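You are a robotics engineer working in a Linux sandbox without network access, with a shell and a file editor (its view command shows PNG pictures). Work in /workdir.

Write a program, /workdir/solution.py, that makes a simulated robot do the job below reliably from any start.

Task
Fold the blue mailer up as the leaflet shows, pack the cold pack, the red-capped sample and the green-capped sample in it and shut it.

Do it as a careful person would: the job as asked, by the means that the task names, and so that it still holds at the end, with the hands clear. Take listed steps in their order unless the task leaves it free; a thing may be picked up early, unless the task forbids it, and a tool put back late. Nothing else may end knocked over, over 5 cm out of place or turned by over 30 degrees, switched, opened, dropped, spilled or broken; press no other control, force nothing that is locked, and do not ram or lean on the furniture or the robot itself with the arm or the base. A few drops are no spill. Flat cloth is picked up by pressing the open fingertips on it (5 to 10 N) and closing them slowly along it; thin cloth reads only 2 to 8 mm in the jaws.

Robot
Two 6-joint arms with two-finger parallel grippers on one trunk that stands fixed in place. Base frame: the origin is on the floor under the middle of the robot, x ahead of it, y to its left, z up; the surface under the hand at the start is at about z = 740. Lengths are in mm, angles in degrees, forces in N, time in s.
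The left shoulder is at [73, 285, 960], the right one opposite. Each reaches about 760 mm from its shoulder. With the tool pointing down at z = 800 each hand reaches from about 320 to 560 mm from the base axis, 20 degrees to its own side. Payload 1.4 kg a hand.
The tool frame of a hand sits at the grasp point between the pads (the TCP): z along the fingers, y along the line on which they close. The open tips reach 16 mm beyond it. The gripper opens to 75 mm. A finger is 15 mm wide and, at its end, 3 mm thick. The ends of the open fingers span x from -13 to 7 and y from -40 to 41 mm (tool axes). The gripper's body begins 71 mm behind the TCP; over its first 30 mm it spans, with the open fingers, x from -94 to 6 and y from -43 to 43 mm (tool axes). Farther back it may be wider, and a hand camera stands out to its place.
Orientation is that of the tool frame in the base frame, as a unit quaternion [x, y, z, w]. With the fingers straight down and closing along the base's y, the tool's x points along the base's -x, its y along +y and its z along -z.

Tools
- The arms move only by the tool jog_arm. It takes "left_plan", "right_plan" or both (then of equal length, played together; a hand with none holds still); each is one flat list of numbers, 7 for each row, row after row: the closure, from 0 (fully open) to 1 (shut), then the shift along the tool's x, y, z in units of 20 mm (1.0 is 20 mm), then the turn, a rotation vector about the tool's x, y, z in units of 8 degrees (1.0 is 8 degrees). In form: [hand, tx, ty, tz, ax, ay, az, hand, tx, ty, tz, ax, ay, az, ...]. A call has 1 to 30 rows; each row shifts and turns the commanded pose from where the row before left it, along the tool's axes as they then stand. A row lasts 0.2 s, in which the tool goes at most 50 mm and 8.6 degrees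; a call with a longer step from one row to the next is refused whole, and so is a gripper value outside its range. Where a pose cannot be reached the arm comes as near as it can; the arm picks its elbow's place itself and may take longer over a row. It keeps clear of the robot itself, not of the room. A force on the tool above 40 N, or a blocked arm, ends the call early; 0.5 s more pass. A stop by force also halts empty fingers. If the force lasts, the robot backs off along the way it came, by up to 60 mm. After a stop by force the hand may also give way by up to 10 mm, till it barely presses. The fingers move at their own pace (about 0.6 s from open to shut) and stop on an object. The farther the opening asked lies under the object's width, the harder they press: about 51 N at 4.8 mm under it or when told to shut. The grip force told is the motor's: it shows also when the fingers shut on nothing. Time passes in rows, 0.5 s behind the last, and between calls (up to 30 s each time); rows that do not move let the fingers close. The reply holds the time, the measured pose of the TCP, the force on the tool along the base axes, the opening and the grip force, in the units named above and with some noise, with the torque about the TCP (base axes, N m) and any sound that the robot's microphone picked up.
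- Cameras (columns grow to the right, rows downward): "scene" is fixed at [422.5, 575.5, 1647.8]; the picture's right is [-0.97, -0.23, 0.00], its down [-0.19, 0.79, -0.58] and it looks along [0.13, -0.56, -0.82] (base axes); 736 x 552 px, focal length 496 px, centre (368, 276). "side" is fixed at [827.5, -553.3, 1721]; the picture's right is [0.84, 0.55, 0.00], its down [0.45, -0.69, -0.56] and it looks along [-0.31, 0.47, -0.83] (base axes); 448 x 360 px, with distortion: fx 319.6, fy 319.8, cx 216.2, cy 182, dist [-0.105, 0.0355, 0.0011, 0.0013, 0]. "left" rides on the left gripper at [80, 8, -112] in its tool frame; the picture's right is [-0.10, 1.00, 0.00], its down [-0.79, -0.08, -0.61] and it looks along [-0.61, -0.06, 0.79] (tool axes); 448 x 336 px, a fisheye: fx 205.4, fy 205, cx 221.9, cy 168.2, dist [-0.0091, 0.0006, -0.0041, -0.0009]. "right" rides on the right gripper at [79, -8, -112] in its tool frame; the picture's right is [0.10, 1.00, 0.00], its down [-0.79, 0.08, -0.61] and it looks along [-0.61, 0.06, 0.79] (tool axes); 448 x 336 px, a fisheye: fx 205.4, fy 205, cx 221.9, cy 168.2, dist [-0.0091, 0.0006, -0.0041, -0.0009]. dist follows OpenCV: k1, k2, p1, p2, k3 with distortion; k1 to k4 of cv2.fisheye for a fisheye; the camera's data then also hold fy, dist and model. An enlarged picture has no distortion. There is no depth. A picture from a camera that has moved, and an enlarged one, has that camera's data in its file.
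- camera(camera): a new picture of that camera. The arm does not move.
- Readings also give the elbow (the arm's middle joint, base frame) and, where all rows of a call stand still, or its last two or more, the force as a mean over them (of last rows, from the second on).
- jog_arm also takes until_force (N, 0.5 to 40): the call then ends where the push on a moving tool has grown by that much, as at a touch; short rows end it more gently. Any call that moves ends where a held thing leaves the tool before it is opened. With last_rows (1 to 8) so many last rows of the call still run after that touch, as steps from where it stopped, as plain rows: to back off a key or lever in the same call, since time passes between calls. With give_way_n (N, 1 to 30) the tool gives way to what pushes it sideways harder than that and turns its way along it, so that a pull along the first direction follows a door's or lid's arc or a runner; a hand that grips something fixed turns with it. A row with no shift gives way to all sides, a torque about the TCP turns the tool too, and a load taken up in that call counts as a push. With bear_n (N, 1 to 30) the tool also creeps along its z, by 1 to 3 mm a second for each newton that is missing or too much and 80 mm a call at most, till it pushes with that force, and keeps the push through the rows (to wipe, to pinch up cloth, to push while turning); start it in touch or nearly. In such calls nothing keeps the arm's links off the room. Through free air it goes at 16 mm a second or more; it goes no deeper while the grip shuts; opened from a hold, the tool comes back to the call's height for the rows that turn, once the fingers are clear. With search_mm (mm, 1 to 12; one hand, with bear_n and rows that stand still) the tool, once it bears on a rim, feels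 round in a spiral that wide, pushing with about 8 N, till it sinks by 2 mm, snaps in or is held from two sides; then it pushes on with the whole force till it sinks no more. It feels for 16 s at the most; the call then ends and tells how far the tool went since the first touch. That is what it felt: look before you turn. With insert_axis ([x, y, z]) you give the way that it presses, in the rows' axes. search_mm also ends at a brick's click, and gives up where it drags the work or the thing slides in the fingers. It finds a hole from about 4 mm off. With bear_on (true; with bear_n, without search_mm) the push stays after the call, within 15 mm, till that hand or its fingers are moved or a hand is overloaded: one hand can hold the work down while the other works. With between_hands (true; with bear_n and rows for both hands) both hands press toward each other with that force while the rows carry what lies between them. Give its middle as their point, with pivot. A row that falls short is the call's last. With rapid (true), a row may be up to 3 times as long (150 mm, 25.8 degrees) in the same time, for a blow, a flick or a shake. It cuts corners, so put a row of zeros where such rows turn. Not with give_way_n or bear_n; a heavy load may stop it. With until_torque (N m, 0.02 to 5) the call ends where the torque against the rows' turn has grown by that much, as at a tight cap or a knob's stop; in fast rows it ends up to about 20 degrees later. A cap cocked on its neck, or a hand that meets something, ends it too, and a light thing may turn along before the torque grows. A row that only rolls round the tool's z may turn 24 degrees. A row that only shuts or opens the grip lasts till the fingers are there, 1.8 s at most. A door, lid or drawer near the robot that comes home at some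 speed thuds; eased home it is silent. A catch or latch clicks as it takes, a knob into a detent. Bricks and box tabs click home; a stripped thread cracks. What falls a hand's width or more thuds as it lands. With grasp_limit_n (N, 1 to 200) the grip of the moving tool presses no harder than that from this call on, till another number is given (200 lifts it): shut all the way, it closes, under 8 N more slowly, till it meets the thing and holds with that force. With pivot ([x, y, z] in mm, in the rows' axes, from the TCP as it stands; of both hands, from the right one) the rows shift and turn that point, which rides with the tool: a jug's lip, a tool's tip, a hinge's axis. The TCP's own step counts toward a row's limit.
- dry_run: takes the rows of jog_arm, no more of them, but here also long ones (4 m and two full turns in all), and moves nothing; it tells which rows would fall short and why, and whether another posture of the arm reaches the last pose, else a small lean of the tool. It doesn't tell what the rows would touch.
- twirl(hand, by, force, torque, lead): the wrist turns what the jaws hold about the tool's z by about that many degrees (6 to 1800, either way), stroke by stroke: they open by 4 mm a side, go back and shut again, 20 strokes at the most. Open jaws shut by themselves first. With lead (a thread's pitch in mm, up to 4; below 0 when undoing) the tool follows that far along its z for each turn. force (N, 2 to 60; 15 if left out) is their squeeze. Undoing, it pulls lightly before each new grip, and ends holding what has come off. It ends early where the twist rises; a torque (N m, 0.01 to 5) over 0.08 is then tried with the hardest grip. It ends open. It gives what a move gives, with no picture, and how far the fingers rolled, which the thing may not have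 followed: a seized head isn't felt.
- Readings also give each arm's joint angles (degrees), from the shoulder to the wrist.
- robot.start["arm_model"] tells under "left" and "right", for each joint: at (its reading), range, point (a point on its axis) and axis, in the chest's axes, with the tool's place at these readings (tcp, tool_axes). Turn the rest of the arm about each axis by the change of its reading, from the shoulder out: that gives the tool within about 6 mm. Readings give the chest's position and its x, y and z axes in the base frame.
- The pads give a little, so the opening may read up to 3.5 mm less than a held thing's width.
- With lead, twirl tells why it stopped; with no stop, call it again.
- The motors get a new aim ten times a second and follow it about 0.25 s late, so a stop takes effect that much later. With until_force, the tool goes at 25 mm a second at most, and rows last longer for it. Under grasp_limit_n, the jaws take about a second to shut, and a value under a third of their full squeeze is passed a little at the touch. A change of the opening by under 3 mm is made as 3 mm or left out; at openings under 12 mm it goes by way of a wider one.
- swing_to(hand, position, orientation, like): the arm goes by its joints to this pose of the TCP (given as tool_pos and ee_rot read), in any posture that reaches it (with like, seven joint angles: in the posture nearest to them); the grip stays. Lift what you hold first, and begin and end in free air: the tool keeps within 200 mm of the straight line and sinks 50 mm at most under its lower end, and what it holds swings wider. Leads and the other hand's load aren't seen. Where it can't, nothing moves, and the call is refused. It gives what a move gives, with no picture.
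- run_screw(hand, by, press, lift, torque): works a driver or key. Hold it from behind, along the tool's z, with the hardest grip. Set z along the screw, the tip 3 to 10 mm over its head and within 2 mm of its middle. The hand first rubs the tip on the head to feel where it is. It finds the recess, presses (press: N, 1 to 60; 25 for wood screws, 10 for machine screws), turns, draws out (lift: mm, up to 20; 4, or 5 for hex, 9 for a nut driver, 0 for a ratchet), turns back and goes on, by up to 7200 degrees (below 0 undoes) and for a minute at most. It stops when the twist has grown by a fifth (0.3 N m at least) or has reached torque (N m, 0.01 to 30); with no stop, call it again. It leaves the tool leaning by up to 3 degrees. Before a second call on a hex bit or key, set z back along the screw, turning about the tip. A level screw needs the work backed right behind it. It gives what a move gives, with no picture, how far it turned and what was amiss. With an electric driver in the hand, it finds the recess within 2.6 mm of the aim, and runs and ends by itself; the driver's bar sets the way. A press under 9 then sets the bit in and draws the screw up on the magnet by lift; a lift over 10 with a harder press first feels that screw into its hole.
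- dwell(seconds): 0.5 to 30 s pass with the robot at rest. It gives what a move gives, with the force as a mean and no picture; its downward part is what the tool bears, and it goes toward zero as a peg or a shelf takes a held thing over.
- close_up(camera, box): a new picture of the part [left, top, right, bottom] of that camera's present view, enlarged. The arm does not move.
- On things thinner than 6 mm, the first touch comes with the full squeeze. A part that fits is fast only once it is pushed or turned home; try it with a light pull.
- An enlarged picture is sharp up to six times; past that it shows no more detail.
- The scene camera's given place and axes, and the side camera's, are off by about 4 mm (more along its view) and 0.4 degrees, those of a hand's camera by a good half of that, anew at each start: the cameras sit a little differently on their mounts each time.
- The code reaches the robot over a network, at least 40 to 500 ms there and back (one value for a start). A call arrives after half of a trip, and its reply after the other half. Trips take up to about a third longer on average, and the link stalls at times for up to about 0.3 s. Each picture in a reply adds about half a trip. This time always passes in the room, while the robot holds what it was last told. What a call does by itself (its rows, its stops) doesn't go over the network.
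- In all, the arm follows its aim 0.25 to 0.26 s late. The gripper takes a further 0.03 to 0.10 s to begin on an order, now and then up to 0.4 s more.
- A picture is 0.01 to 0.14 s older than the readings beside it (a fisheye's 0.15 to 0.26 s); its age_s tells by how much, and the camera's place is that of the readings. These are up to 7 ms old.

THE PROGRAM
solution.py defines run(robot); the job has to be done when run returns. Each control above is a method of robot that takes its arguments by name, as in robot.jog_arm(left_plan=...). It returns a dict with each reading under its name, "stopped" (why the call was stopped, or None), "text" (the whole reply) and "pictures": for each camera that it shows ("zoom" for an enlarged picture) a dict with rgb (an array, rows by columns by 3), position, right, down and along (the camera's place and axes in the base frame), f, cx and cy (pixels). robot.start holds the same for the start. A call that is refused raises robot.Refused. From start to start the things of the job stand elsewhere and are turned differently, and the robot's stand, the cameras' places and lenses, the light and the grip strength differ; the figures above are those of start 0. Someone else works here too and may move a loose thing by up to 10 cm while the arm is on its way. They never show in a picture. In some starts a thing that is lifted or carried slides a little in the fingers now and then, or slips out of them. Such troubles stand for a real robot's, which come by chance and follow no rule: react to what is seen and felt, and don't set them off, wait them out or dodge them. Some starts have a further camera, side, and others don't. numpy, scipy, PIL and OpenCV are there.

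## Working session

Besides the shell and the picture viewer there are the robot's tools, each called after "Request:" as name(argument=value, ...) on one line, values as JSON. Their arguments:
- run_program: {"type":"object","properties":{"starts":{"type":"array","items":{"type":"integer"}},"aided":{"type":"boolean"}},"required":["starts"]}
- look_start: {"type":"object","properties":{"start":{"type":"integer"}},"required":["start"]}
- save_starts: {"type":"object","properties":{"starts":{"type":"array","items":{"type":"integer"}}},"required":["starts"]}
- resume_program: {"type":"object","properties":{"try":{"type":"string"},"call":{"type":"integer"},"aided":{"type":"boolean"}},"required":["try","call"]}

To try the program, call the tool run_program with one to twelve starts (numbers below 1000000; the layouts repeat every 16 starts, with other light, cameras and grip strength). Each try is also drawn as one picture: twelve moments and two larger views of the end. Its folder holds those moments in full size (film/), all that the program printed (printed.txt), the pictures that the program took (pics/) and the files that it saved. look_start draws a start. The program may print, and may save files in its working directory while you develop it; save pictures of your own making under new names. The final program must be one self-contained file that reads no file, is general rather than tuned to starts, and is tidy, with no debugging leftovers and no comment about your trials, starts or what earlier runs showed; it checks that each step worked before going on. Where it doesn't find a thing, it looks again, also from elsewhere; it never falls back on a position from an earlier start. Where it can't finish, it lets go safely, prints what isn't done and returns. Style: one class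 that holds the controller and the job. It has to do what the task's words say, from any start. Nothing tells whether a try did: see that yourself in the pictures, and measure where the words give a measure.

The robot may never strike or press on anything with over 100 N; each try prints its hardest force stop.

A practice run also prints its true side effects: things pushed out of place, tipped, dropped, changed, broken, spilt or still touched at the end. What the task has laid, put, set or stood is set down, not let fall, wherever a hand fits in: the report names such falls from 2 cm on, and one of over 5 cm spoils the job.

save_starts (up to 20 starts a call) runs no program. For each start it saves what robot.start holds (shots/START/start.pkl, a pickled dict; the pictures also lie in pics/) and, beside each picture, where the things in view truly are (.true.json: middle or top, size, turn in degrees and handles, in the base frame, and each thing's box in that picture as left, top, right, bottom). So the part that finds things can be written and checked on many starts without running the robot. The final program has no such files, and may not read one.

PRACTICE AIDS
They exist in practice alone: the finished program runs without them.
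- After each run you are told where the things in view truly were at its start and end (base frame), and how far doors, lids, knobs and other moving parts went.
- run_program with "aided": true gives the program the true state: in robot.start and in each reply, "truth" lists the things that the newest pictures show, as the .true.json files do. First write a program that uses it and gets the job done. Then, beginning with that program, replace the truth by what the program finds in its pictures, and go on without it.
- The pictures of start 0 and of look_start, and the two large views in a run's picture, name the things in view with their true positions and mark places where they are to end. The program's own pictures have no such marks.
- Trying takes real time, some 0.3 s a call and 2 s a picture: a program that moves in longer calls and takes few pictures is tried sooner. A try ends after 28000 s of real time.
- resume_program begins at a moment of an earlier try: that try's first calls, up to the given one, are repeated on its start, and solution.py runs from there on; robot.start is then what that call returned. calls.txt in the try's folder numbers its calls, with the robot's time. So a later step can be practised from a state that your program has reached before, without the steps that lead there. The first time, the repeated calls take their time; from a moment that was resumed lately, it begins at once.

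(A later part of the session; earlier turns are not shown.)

Request:
run_program(starts=[241,242,255,228,260,262,266,268,273,274,287,256], aided=true)

```text
start 241: the program ran to its end; ended at 1062 s after 486 calls; force stops 0; side effects: none; picture: runs/119_start241/film.png
truly, at the start (base frame, mm): blue mailer middle [337.0, 86.0, 741.0], turned -97.0 degrees; cold pack middle [350.0, 490.0, 748.0], turned 12.0 degrees; blue mailer inside top [341.0, 85.0, 743.0], turned -97.0 degrees; red-capped sample middle [312.0, -253.0, 748.0], turned -87.0 degrees; green-capped sample middle [413.0, -283.0, 748.0], turned 36.0 degrees; blue mailer left front ear middle [255.0, 219.0, 741.0], turned to -0.0 degrees (shut 90.0, open 0.0); blue mailer front wall middle [240.0, 97.0, 741.0], turned to 0.0 degrees (shut 90.0, open 0.0); blue mailer left outer wall middle [353.0, 220.0, 741.0], turned to 0.0 degrees (shut 90.0, open 0.0); blue mailer left wall top middle [357.0, 259.0, 741.0], turned to 0.0 degrees (shut 90.0, open 0.0); blue mailer right front ear middle [226.0, -24.0, 741.0], turned to -0.0 degrees (shut 90.0, open 0.0); blue mailer right wall top middle [316.0, -88.0, 741.0], turned to 0.0 degrees (shut 90.0, open 0.0); blue mailer right outer wall middle [321.0, -48.0, 741.0], turned to 0.0 degrees (shut 90.0, open 0.0); blue mailer right inner wall middle [311.0, -127.0, 741.0], turned to 0.0 degrees (shut 90.0, open 0.0); blue mailer left back ear middle [447.0, 196.0, 741.0], turned to 0.0 degrees (shut 90.0, open 0.0); blue mailer left inner wall middle [362.0, 298.0, 741.0], turned to 0.0 degrees (shut 90.0, open 0.0); blue mailer back wall middle [434.0, 74.0, 741.0], turned to -0.0 degrees (shut 90.0, open 0.0)
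truly, at the end (base frame, mm): blue mailer middle [437.0, -40.0, 741.0], turned -93.0 degrees; cold pack middle [442.0, 16.0, 751.0], turned -5.0 degrees; blue mailer inside top [441.0, -40.0, 743.0], turned -93.0 degrees; red-capped sample middle [434.0, -100.0, 751.0], turned 178.0 degrees; green-capped sample middle [435.0, -46.0, 751.0], turned 0.0 degrees; blue mailer left wall top middle [442.0, 55.0, 815.0], turned to 85.2 degrees (shut 90.0, open 0.0); blue mailer right wall top middle [433.0, -135.0, 815.0], turned to 85.4 degrees (shut 90.0, open 0.0); blue mailer left outer wall middle [442.0, 58.0, 778.0], turned to 89.7 degrees (shut 90.0, open 0.0); blue mailer right outer wall middle [433.0, -139.0, 778.0], turned to 89.7 degrees (shut 90.0, open 0.0); blue mailer left front ear middle [408.0, 56.0, 777.0], turned to 89.6 degrees (shut 90.0, open 0.0); blue mailer left inner wall middle [442.0, 51.0, 779.0], turned to 94.6 degrees (shut 90.0, open 0.0); blue mailer right front ear middle [399.0, -134.0, 777.0], turned to 89.6 degrees (shut 90.0, open 0.0); blue mailer right inner wall middle [433.0, -132.0, 779.0], turned to 94.3 degrees (shut 90.0, open 0.0); blue mailer left lid wing middle [443.0, 47.0, 785.0], turned to 88.8 degrees (shut 90.0, open 0.0); blue mailer right lid wing middle [435.0, -128.0, 785.0], turned to 89.0 degrees (shut 90.0, open 0.0); blue mailer right back ear middle [466.0, -137.0, 776.0], turned to 89.6 degrees (shut 90.0, open 0.0)
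truly, parts that move: blue mailer left front ear turns from 90 (shut) to 0 (open) degrees: -0 at the start, -19.8 to 156.3 on the way, 89.6 at the end; blue mailer front wall turns from 90 (shut) to 0 (open) degrees: 0 at the start, 0 to 142.5 on the way, 89.4 at the end; blue mailer left outer wall turns from 90 (shut) to 0 (open) degrees: 0 at the start, 0 to 90.4 on the way, 89.7 at the end; blue mailer left wall top turns from 90 (shut) to 0 (open) degrees: 0 at the start, -1.9 to 87.2 on the way, 85.2 at the end; blue mailer right front ear turns from 90 (shut) to 0 (open) degrees: -0 at the start, -16.3 to 160.6 on the way, 89.6 at the end; blue mailer right wall top turns from 90 (shut) to 0 (open) degrees: 0 at the start, -0.3 to 89.4 on the way, 85.4 at the end; blue mailer right outer wall turns from 90 (shut) to 0 (open) degrees: 0 at the start, 0 to 90.4 on the way, 89.7 at the end; blue mailer right inner wall turns from 90 (shut) to 0 (open) degrees: 0 at the start, -2.1 to 135.3 on the way, 94.3 at the end
done

start 242: the program ran to its end; ended at 1199 s after 497 calls; force stops 0; side effects: none; picture: runs/119_start242/film.png
truly, at the start (base frame, mm): blue mailer middle [335.0, -49.0, 741.0], turned -90.0 degrees; cold pack middle [362.0, 420.0, 748.0], turned 158.0 degrees; blue mailer inside top [339.0, -49.0, 743.0], turned -90.0 degrees; red-capped sample middle [276.0, -379.0, 748.0], turned 153.0 degrees; green-capped sample middle [388.0, -424.0, 748.0], turned -179.0 degrees; blue mailer left front ear middle [239.0, 74.0, 741.0], turned to -0.0 degrees (shut 90.0, open 0.0); blue mailer left outer wall middle [336.0, 86.0, 741.0], turned to 0.0 degrees (shut 90.0, open 0.0); blue mailer left wall top middle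 [336.0, 126.0, 741.0], turned to 0.0 degrees (shut 90.0, open 0.0); blue mailer front wall middle [237.0, -48.0, 741.0], turned to 0.0 degrees (shut 90.0, open 0.0); blue mailer right wall top middle [334.0, -224.0, 741.0], turned to 0.0 degrees (shut 90.0, open 0.0); blue mailer right inner wall middle [333.0, -263.0, 741.0], turned to 0.0 degrees (shut 90.0, open 0.0); blue mailer right outer wall middle [334.0, -184.0, 741.0], turned to 0.0 degrees (shut 90.0, open 0.0); blue mailer left inner wall middle [337.0, 165.0, 741.0], turned to 0.0 degrees (shut 90.0, open 0.0); blue mailer right front ear middle [237.0, -171.0, 741.0], turned to -0.0 degrees (shut 90.0, open 0.0); blue mailer left back ear middle [433.0, 73.0, 741.0], turned to 0.0 degrees (shut 90.0, open 0.0); blue mailer right back ear middle [431.0, -172.0, 741.0], turned to 0.0 degrees (shut 90.0, open 0.0)
truly, at the end (base frame, mm): blue mailer middle [461.0, -28.0, 741.0], turned -89.0 degrees; cold pack middle [462.0, 26.0, 751.0], turned -179.0 degrees; blue mailer inside top [465.0, -28.0, 743.0], turned -89.0 degrees; red-capped sample middle [464.0, -89.0, 751.0], turned -177.0 degrees; green-capped sample middle [462.0, -36.0, 751.0], turned -177.0 degrees; blue mailer left wall top middle [459.0, 67.0, 815.0], turned to 88.4 degrees (shut 90.0, open 0.0); blue mailer right wall top middle [464.0, -124.0, 815.0], turned to 89.7 degrees (shut 90.0, open 0.0); blue mailer left outer wall middle [459.0, 70.0, 778.0], turned to 89.7 degrees (shut 90.0, open 0.0); blue mailer right outer wall middle [464.0, -127.0, 778.0], turned to 89.6 degrees (shut 90.0, open 0.0); blue mailer left inner wall middle [459.0, 64.0, 779.0], turned to 92.0 degrees (shut 90.0, open 0.0); blue mailer left lid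 wing middle [461.0, 59.0, 785.0], turned to 88.2 degrees (shut 90.0, open 0.0); blue mailer left back ear middle [492.0, 68.0, 776.0], turned to 89.6 degrees (shut 90.0, open 0.0); blue mailer left front ear middle [425.0, 66.0, 777.0], turned to 89.6 degrees (shut 90.0, open 0.0); blue mailer right front ear middle [430.0, -124.0, 777.0], turned to 89.5 degrees (shut 90.0, open 0.0); blue mailer right inner wall middle [464.0, -120.0, 779.0], turned to 89.8 degrees (shut 90.0, open 0.0); blue mailer right lid wing middle [465.0, -116.0, 785.0], turned to 89.2 degrees (shut 90.0, open 0.0)
truly, parts that move: blue mailer left front ear turns from 90 (shut) to 0 (open) degrees: -0 at the start, -19 to 162.1 on the way, 89.6 at the end; blue mailer left outer wall turns from 90 (shut) to 0 (open) degrees: 0 at the start, 0 to 90.4 on the way, 89.7 at the end; blue mailer left wall top turns from 90 (shut) to 0 (open) degrees: 0 at the start, -0.2 to 91.5 on the way, 88.4 at the end; blue mailer front wall turns from 90 (shut) to 0 (open) degrees: 0 at the start, 0 to 143.5 on the way, 89.4 at the end; blue mailer right wall top turns from 90 (shut) to 0 (open) degrees: 0 at the start, -0.5 to 99.5 on the way, 89.7 at the end; blue mailer right inner wall turns from 90 (shut) to 0 (open) degrees: 0 at the start, -2.7 to 110.2 on the way, 89.8 at the end; blue mailer right outer wall turns from 90 (shut) to 0 (open) degrees: 0 at the start, 0 to 90.3 on the way, 89.6 at the end; blue mailer left inner wall turns from 90 (shut) to 0 (open) degrees: 0 at the start, -1.2 to 135.2 on the way, 92 at the end
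done

start 255: the program ran to its end; ended at 1211 s after 492 calls; force stops 2, the hardest at 40 N; side effects: none; picture: runs/119_start255/film.png
truly, at the start (base frame, mm): blue mailer middle [337.0, 49.0, 741.0], turned -86.0 degrees; cold pack middle [365.0, 479.0, 748.0], turned 94.0 degrees; blue mailer inside top [341.0, 50.0, 743.0], turned -86.0 degrees; red-capped sample middle [335.0, -305.0, 748.0], turned -29.0 degrees; green-capped sample middle [443.0, -265.0, 748.0], turned 97.0 degrees; blue mailer right front ear middle [248.0, -79.0, 741.0], turned to -0.0 degrees (shut 90.0, open 0.0); blue mailer front wall middle [239.0, 43.0, 741.0], turned to 0.0 degrees (shut 90.0, open 0.0); blue mailer left front ear middle [232.0, 165.0, 741.0], turned to -0.0 degrees (shut 90.0, open 0.0); blue mailer right outer wall middle [346.0, -85.0, 741.0], turned to 0.0 degrees (shut 90.0, open 0.0); blue mailer right wall top middle [348.0, -125.0, 741.0], turned to 0.0 degrees (shut 90.0, open 0.0); blue mailer right inner wall middle [351.0, -164.0, 741.0], turned to 0.0 degrees (shut 90.0, open 0.0); blue mailer left outer wall middle [328.0, 184.0, 741.0], turned to 0.0 degrees (shut 90.0, open 0.0); blue mailer left wall top middle [325.0, 224.0, 741.0], turned to 0.0 degrees (shut 90.0, open 0.0); blue mailer left inner wall middle [323.0, 263.0, 741.0], turned to 0.0 degrees (shut 90.0, open 0.0); blue mailer right back ear middle [441.0, -67.0, 741.0], turned to 0.0 degrees (shut 90.0, open 0.0); blue mailer back wall middle [435.0, 56.0, 741.0], turned to -0.0 degrees (shut 90.0, open 0.0)
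truly, at the end (base frame, mm): blue mailer middle [465.0, -17.0, 741.0], turned -89.0 degrees; cold pack middle [465.0, 36.0, 751.0], turned 0.0 degrees; blue mailer inside top [469.0, -17.0, 743.0], turned -89.0 degrees; red-capped sample middle [468.0, -79.0, 751.0], turned 4.0 degrees; green-capped sample middle [462.0, -24.0, 751.0], turned -178.0 degrees; blue mailer right wall top middle [468.0, -113.0, 815.0], turned to 86.4 degrees (shut 90.0, open 0.0); blue mailer left wall top middle [463.0, 78.0, 814.0], turned to 90.8 degrees (shut 90.0, open 0.0); blue mailer left outer wall middle [463.0, 81.0, 778.0], turned to 89.7 degrees (shut 90.0, open 0.0); blue mailer right outer wall middle [468.0, -116.0, 778.0], turned to 89.6 degrees (shut 90.0, open 0.0); blue mailer right front ear middle [433.0, -113.0, 777.0], turned to 89.6 degrees (shut 90.0, open 0.0); blue mailer left inner wall middle [463.0, 75.0, 778.0], turned to 89.6 degrees (shut 90.0, open 0.0); blue mailer left front ear middle [429.0, 77.0, 777.0], turned to 89.6 degrees (shut 90.0, open 0.0); blue mailer right inner wall middle [467.0, -109.0, 779.0], turned to 93.2 degrees (shut 90.0, open 0.0); blue mailer left lid wing middle [465.0, 70.0, 785.0], turned to 88.2 degrees (shut 90.0, open 0.0); blue mailer right lid wing middle [469.0, -105.0, 785.0], turned to 88.9 degrees (shut 90.0, open 0.0); blue mailer left back ear middle [496.0, 78.0, 776.0], turned to 89.6 degrees (shut 90.0, open 0.0)
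truly, parts that move: blue mailer right front ear turns from 90 (shut) to 0 (open) degrees: -0 at the start, -19.9 to 158.4 on the way, 89.6 at the end; blue mailer front wall turns from 90 (shut) to 0 (open) degrees: 0 at the start, 0 to 143.8 on the way, 89.4 at the end; blue mailer left front ear turns from 90 (shut) to 0 (open) degrees: -0 at the start, -22.8 to 157.8 on the way, 89.6 at the end; blue mailer right outer wall turns from 90 (shut) to 0 (open) degrees: 0 at the start, 0 to 90.4 on the way, 89.6 at the end; blue mailer right wall top turns from 90 (shut) to 0 (open) degrees: 0 at the start, 0 to 90.8 on the way, 86.4 at the end; blue mailer right inner wall turns from 90 (shut) to 0 (open) degrees: 0 at the start, -1.5 to 134 on the way, 93.2 at the end; blue mailer left outer wall turns from 90 (shut) to 0 (open) degrees: 0 at the start, 0 to 90.4 on the way, 89.7 at the end; blue mailer left wall top turns from 90 (shut) to 0 (open) degrees: 0 at the start, -1.8 to 91.6 on the way, 90.8 at the end
done

start 228: the program ran to its end; ended at 1084 s after 476 calls; force stops 0; side effects: none; picture: runs/119_start228/film.png
truly, at the start (base frame, mm): blue mailer middle [438.0, 99.0, 741.0], turned -90.0 degrees; cold pack middle [470.0, 573.0, 748.0], turned 3.0 degrees; blue mailer inside top [442.0, 99.0, 743.0], turned -90.0 degrees; red-capped sample middle [392.0, -251.0, 748.0], turned -91.0 degrees; green-capped sample middle [560.0, -270.0, 748.0], turned -56.0 degrees; blue mailer left front ear middle [341.0, 221.0, 741.0], turned to -0.0 degrees (shut 90.0, open 0.0); blue mailer front wall middle [340.0, 99.0, 741.0], turned to 0.0 degrees (shut 90.0, open 0.0); blue mailer right front ear middle [341.0, -24.0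, 741.0], turned to -0.0 degrees (shut 90.0, open 0.0); blue mailer left outer wall middle [438.0, 234.0, 741.0], turned to 0.0 degrees (shut 90.0, open 0.0); blue mailer right wall top middle [438.0, -76.0, 741.0], turned to 0.0 degrees (shut 90.0, open 0.0); blue mailer right inner wall middle [438.0, -116.0, 741.0], turned to 0.0 degrees (shut 90.0, open 0.0); blue mailer left wall top middle [438.0, 273.0, 741.0], turned to 0.0 degrees (shut 90.0, open 0.0); blue mailer right outer wall middle [438.0, -36.0, 741.0], turned to 0.0 degrees (shut 90.0, open 0.0); blue mailer left inner wall middle [438.0, 313.0, 741.0], turned to 0.0 degrees (shut 90.0, open 0.0); blue mailer left back ear middle [534.0, 221.0, 741.0], turned to 0.0 degrees (shut 90.0, open 0.0); blue mailer back wall middle [536.0, 99.0, 741.0], turned to -0.0 degrees (shut 90.0, open 0.0)
truly, at the end (base frame, mm): blue mailer middle [463.0, -21.0, 741.0], turned -94.0 degrees; cold pack middle [463.0, 34.0, 751.0], turned -4.0 degrees; blue mailer inside top [467.0, -21.0, 743.0], turned -94.0 degrees; red-capped sample middle [459.0, -82.0, 751.0], turned 178.0 degrees; green-capped sample middle [457.0, -26.0, 751.0], turned -4.0 degrees; blue mailer right wall top middle [456.0, -116.0, 815.0], turned to 86.6 degrees (shut 90.0, open 0.0); blue mailer left wall top middle [470.0, 74.0, 814.0], turned to 90.9 degrees (shut 90.0, open 0.0); blue mailer right outer wall middle [456.0, -119.0, 778.0], turned to 89.7 degrees (shut 90.0, open 0.0); blue mailer right back ear middle [489.0, -118.0, 776.0], turned to 89.6 degrees (shut 90.0, open 0.0); blue mailer left outer wall middle [470.0, 77.0, 778.0], turned to 89.6 degrees (shut 90.0, open 0.0); blue mailer left front ear middle [436.0, 76.0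, 777.0], turned to 89.6 degrees (shut 90.0, open 0.0); blue mailer right inner wall middle [456.0, -113.0, 779.0], turned to 93.5 degrees (shut 90.0, open 0.0); blue mailer right lid wing middle [458.0, -109.0, 785.0], turned to 88.5 degrees (shut 90.0, open 0.0); blue mailer right front ear middle [422.0, -113.0, 777.0], turned to 89.6 degrees (shut 90.0, open 0.0); blue mailer left inner wall middle [470.0, 70.0, 778.0], turned to 89.1 degrees (shut 90.0, open 0.0); blue mailer left lid wing middle [471.0, 66.0, 785.0], turned to 88.7 degrees (shut 90.0, open 0.0)
truly, parts that move: blue mailer left front ear turns from 90 (shut) to 0 (open) degrees: -0 at the start, -25.6 to 153.9 on the way, 89.6 at the end; blue mailer front wall turns from 90 (shut) to 0 (open) degrees: 0 at the start, 0 to 144.9 on the way, 89.4 at the end; blue mailer right front ear turns from 90 (shut) to 0 (open) degrees: -0 at the start, -22.9 to 160.6 on the way, 89.6 at the end; blue mailer left outer wall turns from 90 (shut) to 0 (open) degrees: 0 at the start, 0 to 90.3 on the way, 89.6 at the end; blue mailer right wall top turns from 90 (shut) to 0 (open) degrees: 0 at the start, 0 to 91.1 on the way, 86.6 at the end; blue mailer right inner wall turns from 90 (shut) to 0 (open) degrees: 0 at the start, -2.6 to 134.3 on the way, 93.5 at the end; blue mailer left wall top turns from 90 (shut) to 0 (open) degrees: 0 at the start, -0.1 to 99.2 on the way, 90.9 at the end; blue mailer right outer wall turns from 90 (shut) to 0 (open) degrees: 0 at the start, 0 to 90.4 on the way, 89.7 at the end
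done

start 260: the program ran to its end; ended at 1049 s after 489 calls; force stops 0; side effects: none; picture: runs/119_start260/film.png
truly, at the start (base frame, mm): blue mailer middle [438.0, 99.0, 741.0], turned -90.0 degrees; cold pack middle [470.0, 573.0, 748.0], turned 3.0 degrees; blue mailer inside top [442.0, 99.0, 743.0], turned -90.0 degrees; red-capped sample middle [392.0, -251.0, 748.0], turned -91.0 degrees; green-capped sample middle [560.0, -270.0, 748.0], turned -56.0 degrees; blue mailer right front ear middle [341.0, -24.0, 741.0], turned to -0.0 degrees (shut 90.0, open 0.0); blue mailer left front ear middle [341.0, 221.0, 741.0], turned to -0.0 degrees (shut 90.0, open 0.0); blue mailer front wall middle [340.0, 99.0, 741.0], turned to 0.0 degrees (shut 90.0, open 0.0); blue mailer right wall top middle [438.0, -76.0, 741.0], turned to 0.0 degrees (shut 90.0, open 0.0); blue mailer right inner wall middle [438.0, -116.0, 741.0], turned to 0.0 degrees (shut 90.0, open 0.0); blue mailer right outer wall middle [438.0, -36.0, 741.0], turned to 0.0 degrees (shut 90.0, open 0.0); blue mailer left outer wall middle [438.0, 234.0, 741.0], turned to 0.0 degrees (shut 90.0, open 0.0); blue mailer left wall top middle [438.0, 273.0, 741.0], turned to 0.0 degrees (shut 90.0, open 0.0); blue mailer left inner wall middle [438.0, 313.0, 741.0], turned to 0.0 degrees (shut 90.0, open 0.0); blue mailer right back ear middle [534.0, -24.0, 741.0], turned to 0.0 degrees (shut 90.0, open 0.0); blue mailer left back ear middle [534.0, 221.0, 741.0], turned to 0.0 degrees (shut 90.0, open 0.0)
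truly, at the end (base frame, mm): blue mailer middle [461.0, -18.0, 741.0], turned -92.0 degrees; cold pack middle [462.0, 37.0, 751.0], turned -2.0 degrees; blue mailer inside top [465.0, -18.0, 743.0], turned -92.0 degrees; red-capped sample middle [460.0, -76.0, 751.0], turned -180.0 degrees; green-capped sample middle [458.0, -24.0, 751.0], turned -1.0 degrees; blue mailer right wall top middle [457.0, -113.0, 815.0], turned to 87.1 degrees (shut 90.0, open 0.0); blue mailer left wall top middle [464.0, 78.0, 814.0], turned to 92.4 degrees (shut 90.0, open 0.0); blue mailer right outer wall middle [457.0, -116.0, 778.0], turned to 89.7 degrees (shut 90.0, open 0.0); blue mailer left outer wall middle [464.0, 81.0, 778.0], turned to 89.7 degrees (shut 90.0, open 0.0); blue mailer left front ear middle [430.0, 79.0, 777.0], turned to 89.6 degrees (shut 90.0, open 0.0); blue mailer right back ear middle [491.0, -114.0, 776.0], turned to 89.6 degrees (shut 90.0, open 0.0); blue mailer right inner wall middle [458.0, -109.0, 779.0], turned to 93.1 degrees (shut 90.0, open 0.0); blue mailer right lid wing middle [459.0, -105.0, 785.0], turned to 88.4 degrees (shut 90.0, open 0.0); blue mailer left inner wall middle [464.0, 74.0, 778.0], turned to 87.8 degrees (shut 90.0, open 0.0); blue mailer left lid wing middle [466.0, 70.0, 785.0], turned to 88.4 degrees (shut 90.0, open 0.0); blue mailer right front ear middle [423.0, -111.0, 777.0], turned to 89.6 degrees (shut 90.0, open 0.0)
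truly, parts that move: blue mailer right front ear turns from 90 (shut) to 0 (open) degrees: -0 at the start, -22.9 to 160.5 on the way, 89.6 at the end; blue mailer left front ear turns from 90 (shut) to 0 (open) degrees: -0 at the start, -25.4 to 150.4 on the way, 89.6 at the end; blue mailer front wall turns from 90 (shut) to 0 (open) degrees: 0 at the start, 0 to 144.8 on the way, 89.4 at the end; blue mailer right wall top turns from 90 (shut) to 0 (open) degrees: 0 at the start, 0 to 91.5 on the way, 87.1 at the end; blue mailer right inner wall turns from 90 (shut) to 0 (open) degrees: 0 at the start, -1.8 to 133.9 on the way, 93.1 at the end; blue mailer right outer wall turns from 90 (shut) to 0 (open) degrees: 0 at the start, 0 to 90.4 on the way, 89.7 at the end; blue mailer left outer wall turns from 90 (shut) to 0 (open) degrees: 0 at the start, 0 to 90.3 on the way, 89.7 at the end; blue mailer left wall top turns from 90 (shut) to 0 (open) degrees: 0 at the start, 0 to 99.6 on the way, 92.4 at the end
done

start 262: the program ran to its end; ended at 966 s after 469 calls; force stops 0; side effects: none; picture: runs/119_start262/film.png
truly, at the start (base frame, mm): blue mailer middle [399.0, 61.0, 741.0], turned -90.0 degrees; cold pack middle [406.0, 515.0, 748.0], turned 102.0 degrees; blue mailer inside top [403.0, 61.0, 743.0], turned -90.0 degrees; red-capped sample middle [334.0, -289.0, 748.0], turned -31.0 degrees; green-capped sample middle [502.0, -273.0, 748.0], turned -165.0 degrees; blue mailer right front ear middle [302.0, -62.0, 741.0], turned to -0.0 degrees (shut 90.0, open 0.0); blue mailer left front ear middle [302.0, 184.0, 741.0], turned to -0.0 degrees (shut 90.0, open 0.0); blue mailer front wall middle [301.0,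 61.0, 741.0], turned to 0.0 degrees (shut 90.0, open 0.0); blue mailer left outer wall middle [399.0, 196.0, 741.0], turned to 0.0 degrees (shut 90.0, open 0.0); blue mailer right outer wall middle [399.0, -74.0, 741.0], turned to 0.0 degrees (shut 90.0, open 0.0); blue mailer left wall top middle [399.0, 236.0, 741.0], turned to 0.0 degrees (shut 90.0, open 0.0); blue mailer right wall top middle [399.0, -114.0, 741.0], turned to 0.0 degrees (shut 90.0, open 0.0); blue mailer right inner wall middle [399.0, -153.0, 741.0], turned to 0.0 degrees (shut 90.0, open 0.0); blue mailer left inner wall middle [399.0, 275.0, 741.0], turned to 0.0 degrees (shut 90.0, open 0.0); blue mailer left back ear middle [496.0, 184.0, 741.0], turned to 0.0 degrees (shut 90.0, open 0.0); blue mailer back wall middle [497.0, 61.0, 741.0], turned to -0.0 degrees (shut 90.0, open 0.0)
truly, at the end (base frame, mm): blue mailer middle [450.0, -31.0, 741.0], turned -92.0 degrees; cold pack middle [455.0, 24.0, 751.0], turned -2.0 degrees; blue mailer inside top [454.0, -31.0, 743.0], turned -92.0 degrees; red-capped sample middle [452.0, -91.0, 751.0], turned 3.0 degrees; green-capped sample middle [449.0, -36.0, 751.0], turned 179.0 degrees; blue mailer left wall top middle [454.0, 64.0, 814.0], turned to 94.4 degrees (shut 90.0, open 0.0); blue mailer right wall top middle [446.0, -126.0, 815.0], turned to 87.2 degrees (shut 90.0, open 0.0); blue mailer left outer wall middle [454.0, 67.0, 778.0], turned to 89.7 degrees (shut 90.0, open 0.0); blue mailer right outer wall middle [446.0, -130.0, 778.0], turned to 89.7 degrees (shut 90.0, open 0.0); blue mailer left front ear middle [420.0, 65.0, 777.0], turned to 89.6 degrees (shut 90.0, open 0.0); blue mailer left inner wall middle [454.0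, 60.0, 778.0], turned to 85.4 degrees (shut 90.0, open 0.0); blue mailer left lid wing middle [455.0, 56.0, 785.0], turned to 88.8 degrees (shut 90.0, open 0.0); blue mailer right front ear middle [412.0, -125.0, 777.0], turned to 89.6 degrees (shut 90.0, open 0.0); blue mailer right inner wall middle [446.0, -123.0, 779.0], turned to 92.7 degrees (shut 90.0, open 0.0); blue mailer right lid wing middle [448.0, -119.0, 785.0], turned to 88.8 degrees (shut 90.0, open 0.0); blue mailer left back ear middle [487.0, 62.0, 776.0], turned to 89.6 degrees (shut 90.0, open 0.0)
truly, parts that move: blue mailer right front ear turns from 90 (shut) to 0 (open) degrees: -0 at the start, -17.5 to 159.1 on the way, 89.6 at the end; blue mailer left front ear turns from 90 (shut) to 0 (open) degrees: -0 at the start, -20.8 to 156.4 on the way, 89.6 at the end; blue mailer front wall turns from 90 (shut) to 0 (open) degrees: 0 at the start, 0 to 143 on the way, 89.4 at the end; blue mailer left outer wall turns from 90 (shut) to 0 (open) degrees: 0 at the start, 0 to 90.3 on the way, 89.7 at the end; blue mailer right outer wall turns from 90 (shut) to 0 (open) degrees: 0 at the start, 0 to 90.4 on the way, 89.7 at the end; blue mailer left wall top turns from 90 (shut) to 0 (open) degrees: 0 at the start, -0.2 to 99 on the way, 94.4 at the end; blue mailer right wall top turns from 90 (shut) to 0 (open) degrees: 0 at the start, -0.3 to 90.9 on the way, 87.2 at the end; blue mailer right inner wall turns from 90 (shut) to 0 (open) degrees: 0 at the start, -2 to 134.4 on the way, 92.7 at the end
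done

start 266: the program ran to its end; ended at 1001 s after 499 calls; force stops 0; side effects: none; picture: runs/119_start266/film.png
truly, at the start (base frame, mm): blue mailer middle [349.0, 61.0, 741.0], turned -90.0 degrees; cold pack middle [339.0, 469.0, 748.0], turned 175.0 degrees; blue mailer inside top [353.0, 61.0, 743.0], turned -90.0 degrees; red-capped sample middle [285.0, -261.0, 748.0], turned -137.0 degrees; green-capped sample middle [402.0, -340.0, 748.0], turned -95.0 degrees; blue mailer right front ear middle [252.0, -62.0, 741.0], turned to -0.0 degrees (shut 90.0, open 0.0); blue mailer left front ear middle [252.0, 184.0, 741.0], turned to -0.0 degrees (shut 90.0, open 0.0); blue mailer left outer wall middle [349.0, 196.0, 741.0], turned to 0.0 degrees (shut 90.0, open 0.0); blue mailer right outer wall middle [349.0, -74.0, 741.0], turned to 0.0 degrees (shut 90.0, open 0.0); blue mailer right wall top middle [349.0, -114.0, 741.0], turned to 0.0 degrees (shut 90.0, open 0.0); blue mailer front wall middle [251.0, 61.0, 741.0], turned to 0.0 degrees (shut 90.0, open 0.0); blue mailer right inner wall middle [349.0, -153.0, 741.0], turned to 0.0 degrees (shut 90.0, open 0.0); blue mailer left wall top middle [349.0, 236.0, 741.0], turned to 0.0 degrees (shut 90.0, open 0.0); blue mailer left inner wall middle [349.0, 275.0, 741.0], turned to 0.0 degrees (shut 90.0, open 0.0); blue mailer left back ear middle [446.0, 184.0, 741.0], turned to 0.0 degrees (shut 90.0, open 0.0); blue mailer back wall middle [447.0, 61.0, 741.0], turned to -0.0 degrees (shut 90.0, open 0.0)
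truly, at the end (base frame, mm): blue mailer middle [451.0, -13.0, 741.0], turned -92.0 degrees; cold pack middle [453.0, 41.0, 751.0], turned 178.0 degrees; blue mailer inside top [455.0, -13.0, 743.0], turned -92.0 degrees; red-capped sample middle [454.0, -72.0, 751.0], turned 179.0 degrees; green-capped sample middle [453.0, -20.0, 751.0], turned 179.0 degrees; blue mailer right wall top middle [448.0, -108.0, 815.0], turned to 87.2 degrees (shut 90.0, open 0.0); blue mailer left wall top middle [454.0, 82.0, 814.0], turned to 92.0 degrees (shut 90.0, open 0.0); blue mailer right outer wall middle [448.0, -112.0, 778.0], turned to 89.7 degrees (shut 90.0, open 0.0); blue mailer left outer wall middle [454.0, 85.0, 778.0], turned to 89.6 degrees (shut 90.0, open 0.0); blue mailer left front ear middle [420.0, 83.0, 777.0], turned to 89.5 degrees (shut 90.0, open 0.0); blue mailer right back ear middle [482.0, -109.0, 776.0], turned to 89.6 degrees (shut 90.0, open 0.0); blue mailer right inner wall middle [449.0, -105.0, 779.0], turned to 92.8 degrees (shut 90.0, open 0.0); blue mailer right lid wing middle [450.0, -101.0, 785.0], turned to 88.6 degrees (shut 90.0, open 0.0); blue mailer left inner wall middle [454.0, 78.0, 778.0], turned to 87.5 degrees (shut 90.0, open 0.0); blue mailer right front ear middle [414.0, -107.0, 777.0], turned to 89.6 degrees (shut 90.0, open 0.0); blue mailer left lid wing middle [455.0, 74.0, 785.0], turned to 89.2 degrees (shut 90.0, open 0.0)
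truly, parts that move: blue mailer right front ear turns from 90 (shut) to 0 (open) degrees: -0 at the start, -22.7 to 161.8 on the way, 89.6 at the end; blue mailer left front ear turns from 90 (shut) to 0 (open) degrees: -0 at the start, -25.3 to 160 on the way, 89.5 at the end; blue mailer left outer wall turns from 90 (shut) to 0 (open) degrees: 0 at the start, 0 to 90.3 on the way, 89.6 at the end; blue mailer right outer wall turns from 90 (shut) to 0 (open) degrees: 0 at the start, 0 to 90.4 on the way, 89.7 at the end; blue mailer right wall top turns from 90 (shut) to 0 (open) degrees: 0 at the start, 0 to 91.6 on the way, 87.2 at the end; blue mailer front wall turns from 90 (shut) to 0 (open) degrees: 0 at the start, 0 to 144.8 on the way, 89.4 at the end; blue mailer right inner wall turns from 90 (shut) to 0 (open) degrees: 0 at the start, -3.5 to 135.5 on the way, 92.8 at the end; blue mailer left wall top turns from 90 (shut) to 0 (open) degrees: 0 at the start, -1.5 to 99.4 on the way, 92 at the end
done

start 268: the program ran to its end; ended at 1046 s after 509 calls; force stops 0; side effects: none; picture: runs/119_start268/film.png
truly, at the start (base frame, mm): blue mailer middle [349.0, -89.0, 741.0], turned -90.0 degrees; cold pack middle [356.0, 345.0, 748.0], turned 66.0 degrees; blue mailer inside top [353.0, -89.0, 743.0], turned -90.0 degrees; red-capped sample middle [306.0, -450.0, 748.0], turned 17.0 degrees; green-capped sample middle [457.0, -410.0, 748.0], turned -46.0 degrees; blue mailer left front ear middle [252.0, 34.0, 741.0], turned to -0.0 degrees (shut 90.0, open 0.0); blue mailer right wall top middle [349.0, -264.0, 741.0], turned to 0.0 degrees (shut 90.0, open 0.0); blue mailer right outer wall middle [349.0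, -224.0, 741.0], turned to 0.0 degrees (shut 90.0, open 0.0); blue mailer right front ear middle [252.0, -212.0, 741.0], turned to -0.0 degrees (shut 90.0, open 0.0); blue mailer right inner wall middle [349.0, -303.0, 741.0], turned to 0.0 degrees (shut 90.0, open 0.0); blue mailer left outer wall middle [349.0, 46.0, 741.0], turned to 0.0 degrees (shut 90.0, open 0.0); blue mailer left wall top middle [349.0, 86.0, 741.0], turned to 0.0 degrees (shut 90.0, open 0.0); blue mailer front wall middle [251.0, -89.0, 741.0], turned to 0.0 degrees (shut 90.0, open 0.0); blue mailer left inner wall middle [349.0, 125.0, 741.0], turned to 0.0 degrees (shut 90.0, open 0.0); blue mailer right back ear middle [446.0, -211.0, 741.0], turned to 0.0 degrees (shut 90.0, open 0.0); blue mailer left back ear middle [446.0, 34.0, 741.0], turned to 0.0 degrees (shut 90.0, open 0.0)
truly, at the end (base frame, mm): blue mailer middle [453.0, -26.0, 741.0], turned -89.0 degrees; cold pack middle [454.0, 29.0, 751.0], turned 1.0 degrees; blue mailer inside top [457.0, -26.0, 743.0], turned -89.0 degrees; red-capped sample middle [455.0, -82.0, 751.0], turned 2.0 degrees; blue mailer right wall top middle [455.0, -121.0, 815.0], turned to 89.4 degrees (shut 90.0, open 0.0); blue mailer left wall top middle [451.0, 69.0, 815.0], turned to 87.6 degrees (shut 90.0, open 0.0); blue mailer right outer wall middle [455.0, -124.0, 778.0], turned to 89.6 degrees (shut 90.0, open 0.0); blue mailer left outer wall middle [451.0, 73.0, 778.0], turned to 89.7 degrees (shut 90.0, open 0.0); blue mailer right inner wall middle [455.0, -117.0, 779.0], turned to 90.0 degrees (shut 90.0, open 0.0); blue mailer right lid wing middle [456.0, -113.0, 785.0], turned to 89.2 degrees (shut 90.0, open 0.0); blue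 mailer right back ear middle [488.0, -120.0, 776.0], turned to 89.6 degrees (shut 90.0, open 0.0); blue mailer left inner wall middle [451.0, 66.0, 779.0], turned to 92.8 degrees (shut 90.0, open 0.0); blue mailer left front ear middle [417.0, 69.0, 777.0], turned to 89.6 degrees (shut 90.0, open 0.0); blue mailer left lid wing middle [453.0, 62.0, 785.0], turned to 88.2 degrees (shut 90.0, open 0.0); blue mailer left back ear middle [485.0, 70.0, 776.0], turned to 89.6 degrees (shut 90.0, open 0.0); blue mailer lid middle [454.0, -26.0, 812.0], turned to 91.5 degrees (shut 90.0, open 0.0)
truly, parts that move: blue mailer left front ear turns from 90 (shut) to 0 (open) degrees: -0 at the start, -21.4 to 157.6 on the way, 89.6 at the end; blue mailer right wall top turns from 90 (shut) to 0 (open) degrees: 0 at the start, -1.5 to 99.5 on the way, 89.4 at the end; blue mailer right outer wall turns from 90 (shut) to 0 (open) degrees: 0 at the start, 0 to 90.3 on the way, 89.6 at the end; blue mailer right front ear turns from 90 (shut) to 0 (open) degrees: -0 at the start, -24.3 to 158.8 on the way, 89.5 at the end; blue mailer right inner wall turns from 90 (shut) to 0 (open) degrees: 0 at the start, -2 to 101.7 on the way, 90 at the end; blue mailer left outer wall turns from 90 (shut) to 0 (open) degrees: 0 at the start, 0 to 90.4 on the way, 89.7 at the end; blue mailer left wall top turns from 90 (shut) to 0 (open) degrees: 0 at the start, -0.4 to 90.5 on the way, 87.6 at the end; blue mailer front wall turns from 90 (shut) to 0 (open) degrees: 0 at the start, 0 to 144.4 on the way, 89.4 at the end
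done

start 273: the program ran to its end; ended at 978 s after 478 calls; force stops 0; side effects: none; picture: runs/119_start273/film.png
truly, at the start (base frame, mm): blue mailer middle [337.0, 86.0, 741.0], turned -97.0 degrees; cold pack middle [350.0, 490.0, 748.0], turned 12.0 degrees; blue mailer inside top [341.0, 85.0, 743.0], turned -97.0 degrees; red-capped sample middle [312.0, -253.0, 748.0], turned -87.0 degrees; green-capped sample middle [413.0, -283.0, 748.0], turned 36.0 degrees; blue mailer right front ear middle [226.0, -24.0, 741.0], turned to -0.0 degrees (shut 90.0, open 0.0); blue mailer right outer wall middle [321.0, -48.0, 741.0], turned to 0.0 degrees (shut 90.0, open 0.0); blue mailer right wall top middle [316.0, -88.0, 741.0], turned to 0.0 degrees (shut 90.0, open 0.0); blue mailer front wall middle [240.0, 98.0, 741.0], turned to 0.0 degrees (shut 90.0, open 0.0); blue mailer left outer wall middle [353.0, 220.0, 741.0], turned to 0.0 degrees (shut 90.0, open 0.0); blue mailer left front ear middle [255.0, 219.0, 741.0], turned to -0.0 degrees (shut 90.0, open 0.0); blue mailer right inner wall middle [311.0, -127.0, 741.0], turned to 0.0 degrees (shut 90.0, open 0.0); blue mailer left wall top middle [357.0, 260.0, 741.0], turned to 0.0 degrees (shut 90.0, open 0.0); blue mailer back wall middle [434.0, 74.0, 741.0], turned to -0.0 degrees (shut 90.0, open 0.0); blue mailer left back ear middle [447.0, 196.0, 741.0], turned to 0.0 degrees (shut 90.0, open 0.0); blue mailer right back ear middle [418.0, -47.0, 741.0], turned to 0.0 degrees (shut 90.0, open 0.0)
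truly, at the end (base frame, mm): blue mailer middle [439.0, -41.0, 741.0], turned -95.0 degrees; cold pack middle [446.0, 13.0, 751.0], turned -5.0 degrees; blue mailer inside top [443.0, -41.0, 743.0], turned -95.0 degrees; red-capped sample middle [439.0, -96.0, 751.0], turned 173.0 degrees; green-capped sample middle [438.0, -47.0, 751.0], turned -5.0 degrees; blue mailer left wall top middle [446.0, 54.0, 814.0], turned to 92.6 degrees (shut 90.0, open 0.0); blue mailer right wall top middle [431.0, -135.0, 815.0], turned to 86.5 degrees (shut 90.0, open 0.0); blue mailer left outer wall middle [446.0, 58.0, 778.0], turned to 89.7 degrees (shut 90.0, open 0.0); blue mailer right outer wall middle [431.0, -139.0, 778.0], turned to 89.7 degrees (shut 90.0, open 0.0); blue mailer left inner wall middle [446.0, 51.0, 778.0], turned to 87.7 degrees (shut 90.0, open 0.0); blue mailer left lid wing middle [447.0, 47.0, 785.0], turned to 88.3 degrees (shut 90.0, open 0.0); blue mailer right inner wall middle [431.0, -132.0, 779.0], turned to 93.5 degrees (shut 90.0, open 0.0); blue mailer right back ear middle [464.0, -138.0, 776.0], turned to 89.6 degrees (shut 90.0, open 0.0); blue mailer right lid wing middle [433.0, -128.0, 785.0], turned to 88.6 degrees (shut 90.0, open 0.0); blue mailer left back ear middle [479.0, 52.0, 776.0], turned to 89.6 degrees (shut 90.0, open 0.0); blue mailer right front ear middle [397.0, -133.0, 777.0], turned to 89.6 degrees (shut 90.0, open 0.0)
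truly, parts that move: blue mailer right front ear turns from 90 (shut) to 0 (open) degrees: -0 at the start, -21 to 162.8 on the way, 89.6 at the end; blue mailer right outer wall turns from 90 (shut) to 0 (open) degrees: 0 at the start, 0 to 90.4 on the way, 89.7 at the end; blue mailer right wall top turns from 90 (shut) to 0 (open) degrees: 0 at the start, -1.1 to 90 on the way, 86.5 at the end; blue mailer front wall turns from 90 (shut) to 0 (open) degrees: 0 at the start, 0 to 144.2 on the way, 89.3 at the end; blue mailer left outer wall turns from 90 (shut) to 0 (open) degrees: 0 at the start, 0 to 90.3 on the way, 89.7 at the end; blue mailer left front ear turns from 90 (shut) to 0 (open) degrees: -0 at the start, -23.9 to 161.4 on the way, 89.6 at the end; blue mailer right inner wall turns from 90 (shut) to 0 (open) degrees: 0 at the start, -1.3 to 136.6 on the way, 93.5 at the end; blue mailer left wall top turns from 90 (shut) to 0 (open) degrees: 0 at the start, -1.6 to 99.4 on the way, 92.6 at the end
done

start 274: the program ran to its end; ended at 1160 s after 495 calls; force stops 0; side effects: none; picture: runs/119_start274/film.png
truly, at the start (base frame, mm): blue mailer middle [335.0, -49.0, 741.0], turned -90.0 degrees; cold pack middle [362.0, 420.0, 748.0], turned 158.0 degrees; blue mailer inside top [339.0, -49.0, 743.0], turned -90.0 degrees; red-capped sample middle [276.0, -379.0, 748.0], turned 153.0 degrees; green-capped sample middle [388.0, -424.0, 748.0], turned -179.0 degrees; blue mailer right wall top middle [334.0, -224.0, 741.0], turned to 0.0 degrees (shut 90.0, open 0.0); blue mailer right outer wall middle [334.0, -184.0, 741.0], turned to 0.0 degrees (shut 90.0, open 0.0); blue mailer right inner wall middle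 [333.0, -263.0, 741.0], turned to 0.0 degrees (shut 90.0, open 0.0); blue mailer left front ear middle [239.0, 74.0, 741.0], turned to -0.0 degrees (shut 90.0, open 0.0); blue mailer front wall middle [237.0, -48.0, 741.0], turned to 0.0 degrees (shut 90.0, open 0.0); blue mailer left outer wall middle [336.0, 86.0, 741.0], turned to 0.0 degrees (shut 90.0, open 0.0); blue mailer right front ear middle [237.0, -171.0, 741.0], turned to -0.0 degrees (shut 90.0, open 0.0); blue mailer right back ear middle [431.0, -172.0, 741.0], turned to 0.0 degrees (shut 90.0, open 0.0); blue mailer left wall top middle [336.0, 126.0, 741.0], turned to 0.0 degrees (shut 90.0, open 0.0); blue mailer left inner wall middle [337.0, 165.0, 741.0], turned to 0.0 degrees (shut 90.0, open 0.0); blue mailer left back ear middle [433.0, 73.0, 741.0], turned to 0.0 degrees (shut 90.0, open 0.0)
truly, at the end (base frame, mm): blue mailer middle [459.0, -31.0, 741.0], turned -90.0 degrees; cold pack middle [460.0, 23.0, 751.0], turned -179.0 degrees; blue mailer inside top [463.0, -31.0, 743.0], turned -90.0 degrees; red-capped sample middle [458.0, -87.0, 751.0], turned 2.0 degrees; green-capped sample middle [453.0, -34.0, 751.0], turned -180.0 degrees; blue mailer left wall top middle [459.0, 64.0, 815.0], turned to 88.4 degrees (shut 90.0, open 0.0); blue mailer right wall top middle [458.0, -126.0, 815.0], turned to 89.7 degrees (shut 90.0, open 0.0); blue mailer left outer wall middle [459.0, 67.0, 778.0], turned to 89.7 degrees (shut 90.0, open 0.0); blue mailer right outer wall middle [458.0, -130.0, 778.0], turned to 89.6 degrees (shut 90.0, open 0.0); blue mailer left front ear middle [425.0, 64.0, 777.0], turned to 89.6 degrees (shut 90.0, open 0.0); blue mailer left inner wall middle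 [459.0, 61.0, 779.0], turned to 91.9 degrees (shut 90.0, open 0.0); blue mailer right front ear middle [424.0, -126.0, 777.0], turned to 89.5 degrees (shut 90.0, open 0.0); blue mailer left lid wing middle [461.0, 57.0, 785.0], turned to 88.2 degrees (shut 90.0, open 0.0); blue mailer right inner wall middle [458.0, -123.0, 779.0], turned to 89.9 degrees (shut 90.0, open 0.0); blue mailer right lid wing middle [460.0, -119.0, 785.0], turned to 89.0 degrees (shut 90.0, open 0.0); blue mailer left back ear middle [492.0, 64.0, 776.0], turned to 89.6 degrees (shut 90.0, open 0.0)
truly, parts that move: blue mailer right wall top turns from 90 (shut) to 0 (open) degrees: 0 at the start, -0.9 to 98.7 on the way, 89.7 at the end; blue mailer right outer wall turns from 90 (shut) to 0 (open) degrees: 0 at the start, 0 to 90.3 on the way, 89.6 at the end; blue mailer right inner wall turns from 90 (shut) to 0 (open) degrees: 0 at the start, -2.5 to 110.3 on the way, 89.9 at the end; blue mailer left front ear turns from 90 (shut) to 0 (open) degrees: -0 at the start, -22.9 to 158.7 on the way, 89.6 at the end; blue mailer front wall turns from 90 (shut) to 0 (open) degrees: 0 at the start, 0 to 144.9 on the way, 89.4 at the end; blue mailer left outer wall turns from 90 (shut) to 0 (open) degrees: 0 at the start, 0 to 90.4 on the way, 89.7 at the end; blue mailer right front ear turns from 90 (shut) to 0 (open) degrees: -0 at the start, -25.5 to 160.1 on the way, 89.5 at the end; blue mailer right back ear turns from 90 (shut) to 0 (open) degrees: 0 at the start, 0 to 153.2 on the way, 89.6 at the end
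done

start 287: the program ran to its end; ended at 1100 s after 510 calls; force stops 1, the hardest at 40 N; side effects: none; picture: runs/119_start287/film.png
truly, at the start (base frame, mm): blue mailer middle [337.0, 50.0, 741.0], turned -86.0 degrees; cold pack middle [365.0, 479.0, 748.0], turned 94.0 degrees; blue mailer inside top [341.0, 50.0, 743.0], turned -86.0 degrees; red-capped sample middle [336.0, -305.0, 748.0], turned -29.0 degrees; green-capped sample middle [443.0, -265.0, 748.0], turned 97.0 degrees; blue mailer right wall top middle [348.0, -125.0, 741.0], turned to 0.0 degrees (shut 90.0, open 0.0); blue mailer right inner wall middle [351.0, -164.0, 741.0], turned to 0.0 degrees (shut 90.0, open 0.0); blue mailer left outer wall middle [328.0, 184.0, 741.0], turned to 0.0 degrees (shut 90.0, open 0.0); blue mailer left front ear middle [232.0, 166.0, 741.0], turned to -0.0 degrees (shut 90.0, open 0.0); blue mailer left wall top middle [325.0, 224.0, 741.0], turned to 0.0 degrees (shut 90.0, open 0.0); blue mailer right outer wall middle [346.0, -85.0, 741.0], turned to 0.0 degrees (shut 90.0, open 0.0); blue mailer right front ear middle [248.0, -79.0, 741.0], turned to -0.0 degrees (shut 90.0, open 0.0); blue mailer left inner wall middle [323.0, 263.0, 741.0], turned to 0.0 degrees (shut 90.0, open 0.0); blue mailer left back ear middle [425.0, 178.0, 741.0], turned to 0.0 degrees (shut 90.0, open 0.0); blue mailer front wall middle [239.0, 43.0, 741.0], turned to 0.0 degrees (shut 90.0, open 0.0); blue mailer right back ear middle [441.0, -66.0, 741.0], turned to 0.0 degrees (shut 90.0, open 0.0)
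truly, at the end (base frame, mm): blue mailer middle [466.0, -19.0, 741.0], turned -88.0 degrees; cold pack middle [468.0, 35.0, 751.0], turned 0.0 degrees; blue mailer inside top [470.0, -19.0, 743.0], turned -88.0 degrees; red-capped sample middle [472.0, -78.0, 751.0], turned 5.0 degrees; green-capped sample middle [465.0, -23.0, 751.0], turned -177.0 degrees; blue mailer right wall top middle [469.0, -114.0, 815.0], turned to 87.0 degrees (shut 90.0, open 0.0); blue mailer left wall top middle [463.0, 76.0, 814.0], turned to 91.9 degrees (shut 90.0, open 0.0); blue mailer right outer wall middle [469.0, -117.0, 778.0], turned to 89.6 degrees (shut 90.0, open 0.0); blue mailer left outer wall middle [463.0, 80.0, 778.0], turned to 89.7 degrees (shut 90.0, open 0.0); blue mailer right front ear middle [434.0, -115.0, 777.0], turned to 89.6 degrees (shut 90.0, open 0.0); blue mailer right inner wall middle [468.0, -110.0, 779.0], turned to 92.8 degrees (shut 90.0, open 0.0); blue mailer right lid wing middle [470.0, -106.0, 785.0], turned to 88.8 degrees (shut 90.0, open 0.0); blue mailer right back ear middle [502.0, -113.0, 776.0], turned to 89.6 degrees (shut 90.0, open 0.0); blue mailer left front ear middle [429.0, 75.0, 777.0], turned to 89.6 degrees (shut 90.0, open 0.0); blue mailer left inner wall middle [463.0, 73.0, 778.0], turned to 88.1 degrees (shut 90.0, open 0.0); blue mailer left lid wing middle [465.0, 69.0, 785.0], turned to 88.6 degrees (shut 90.0, open 0.0)
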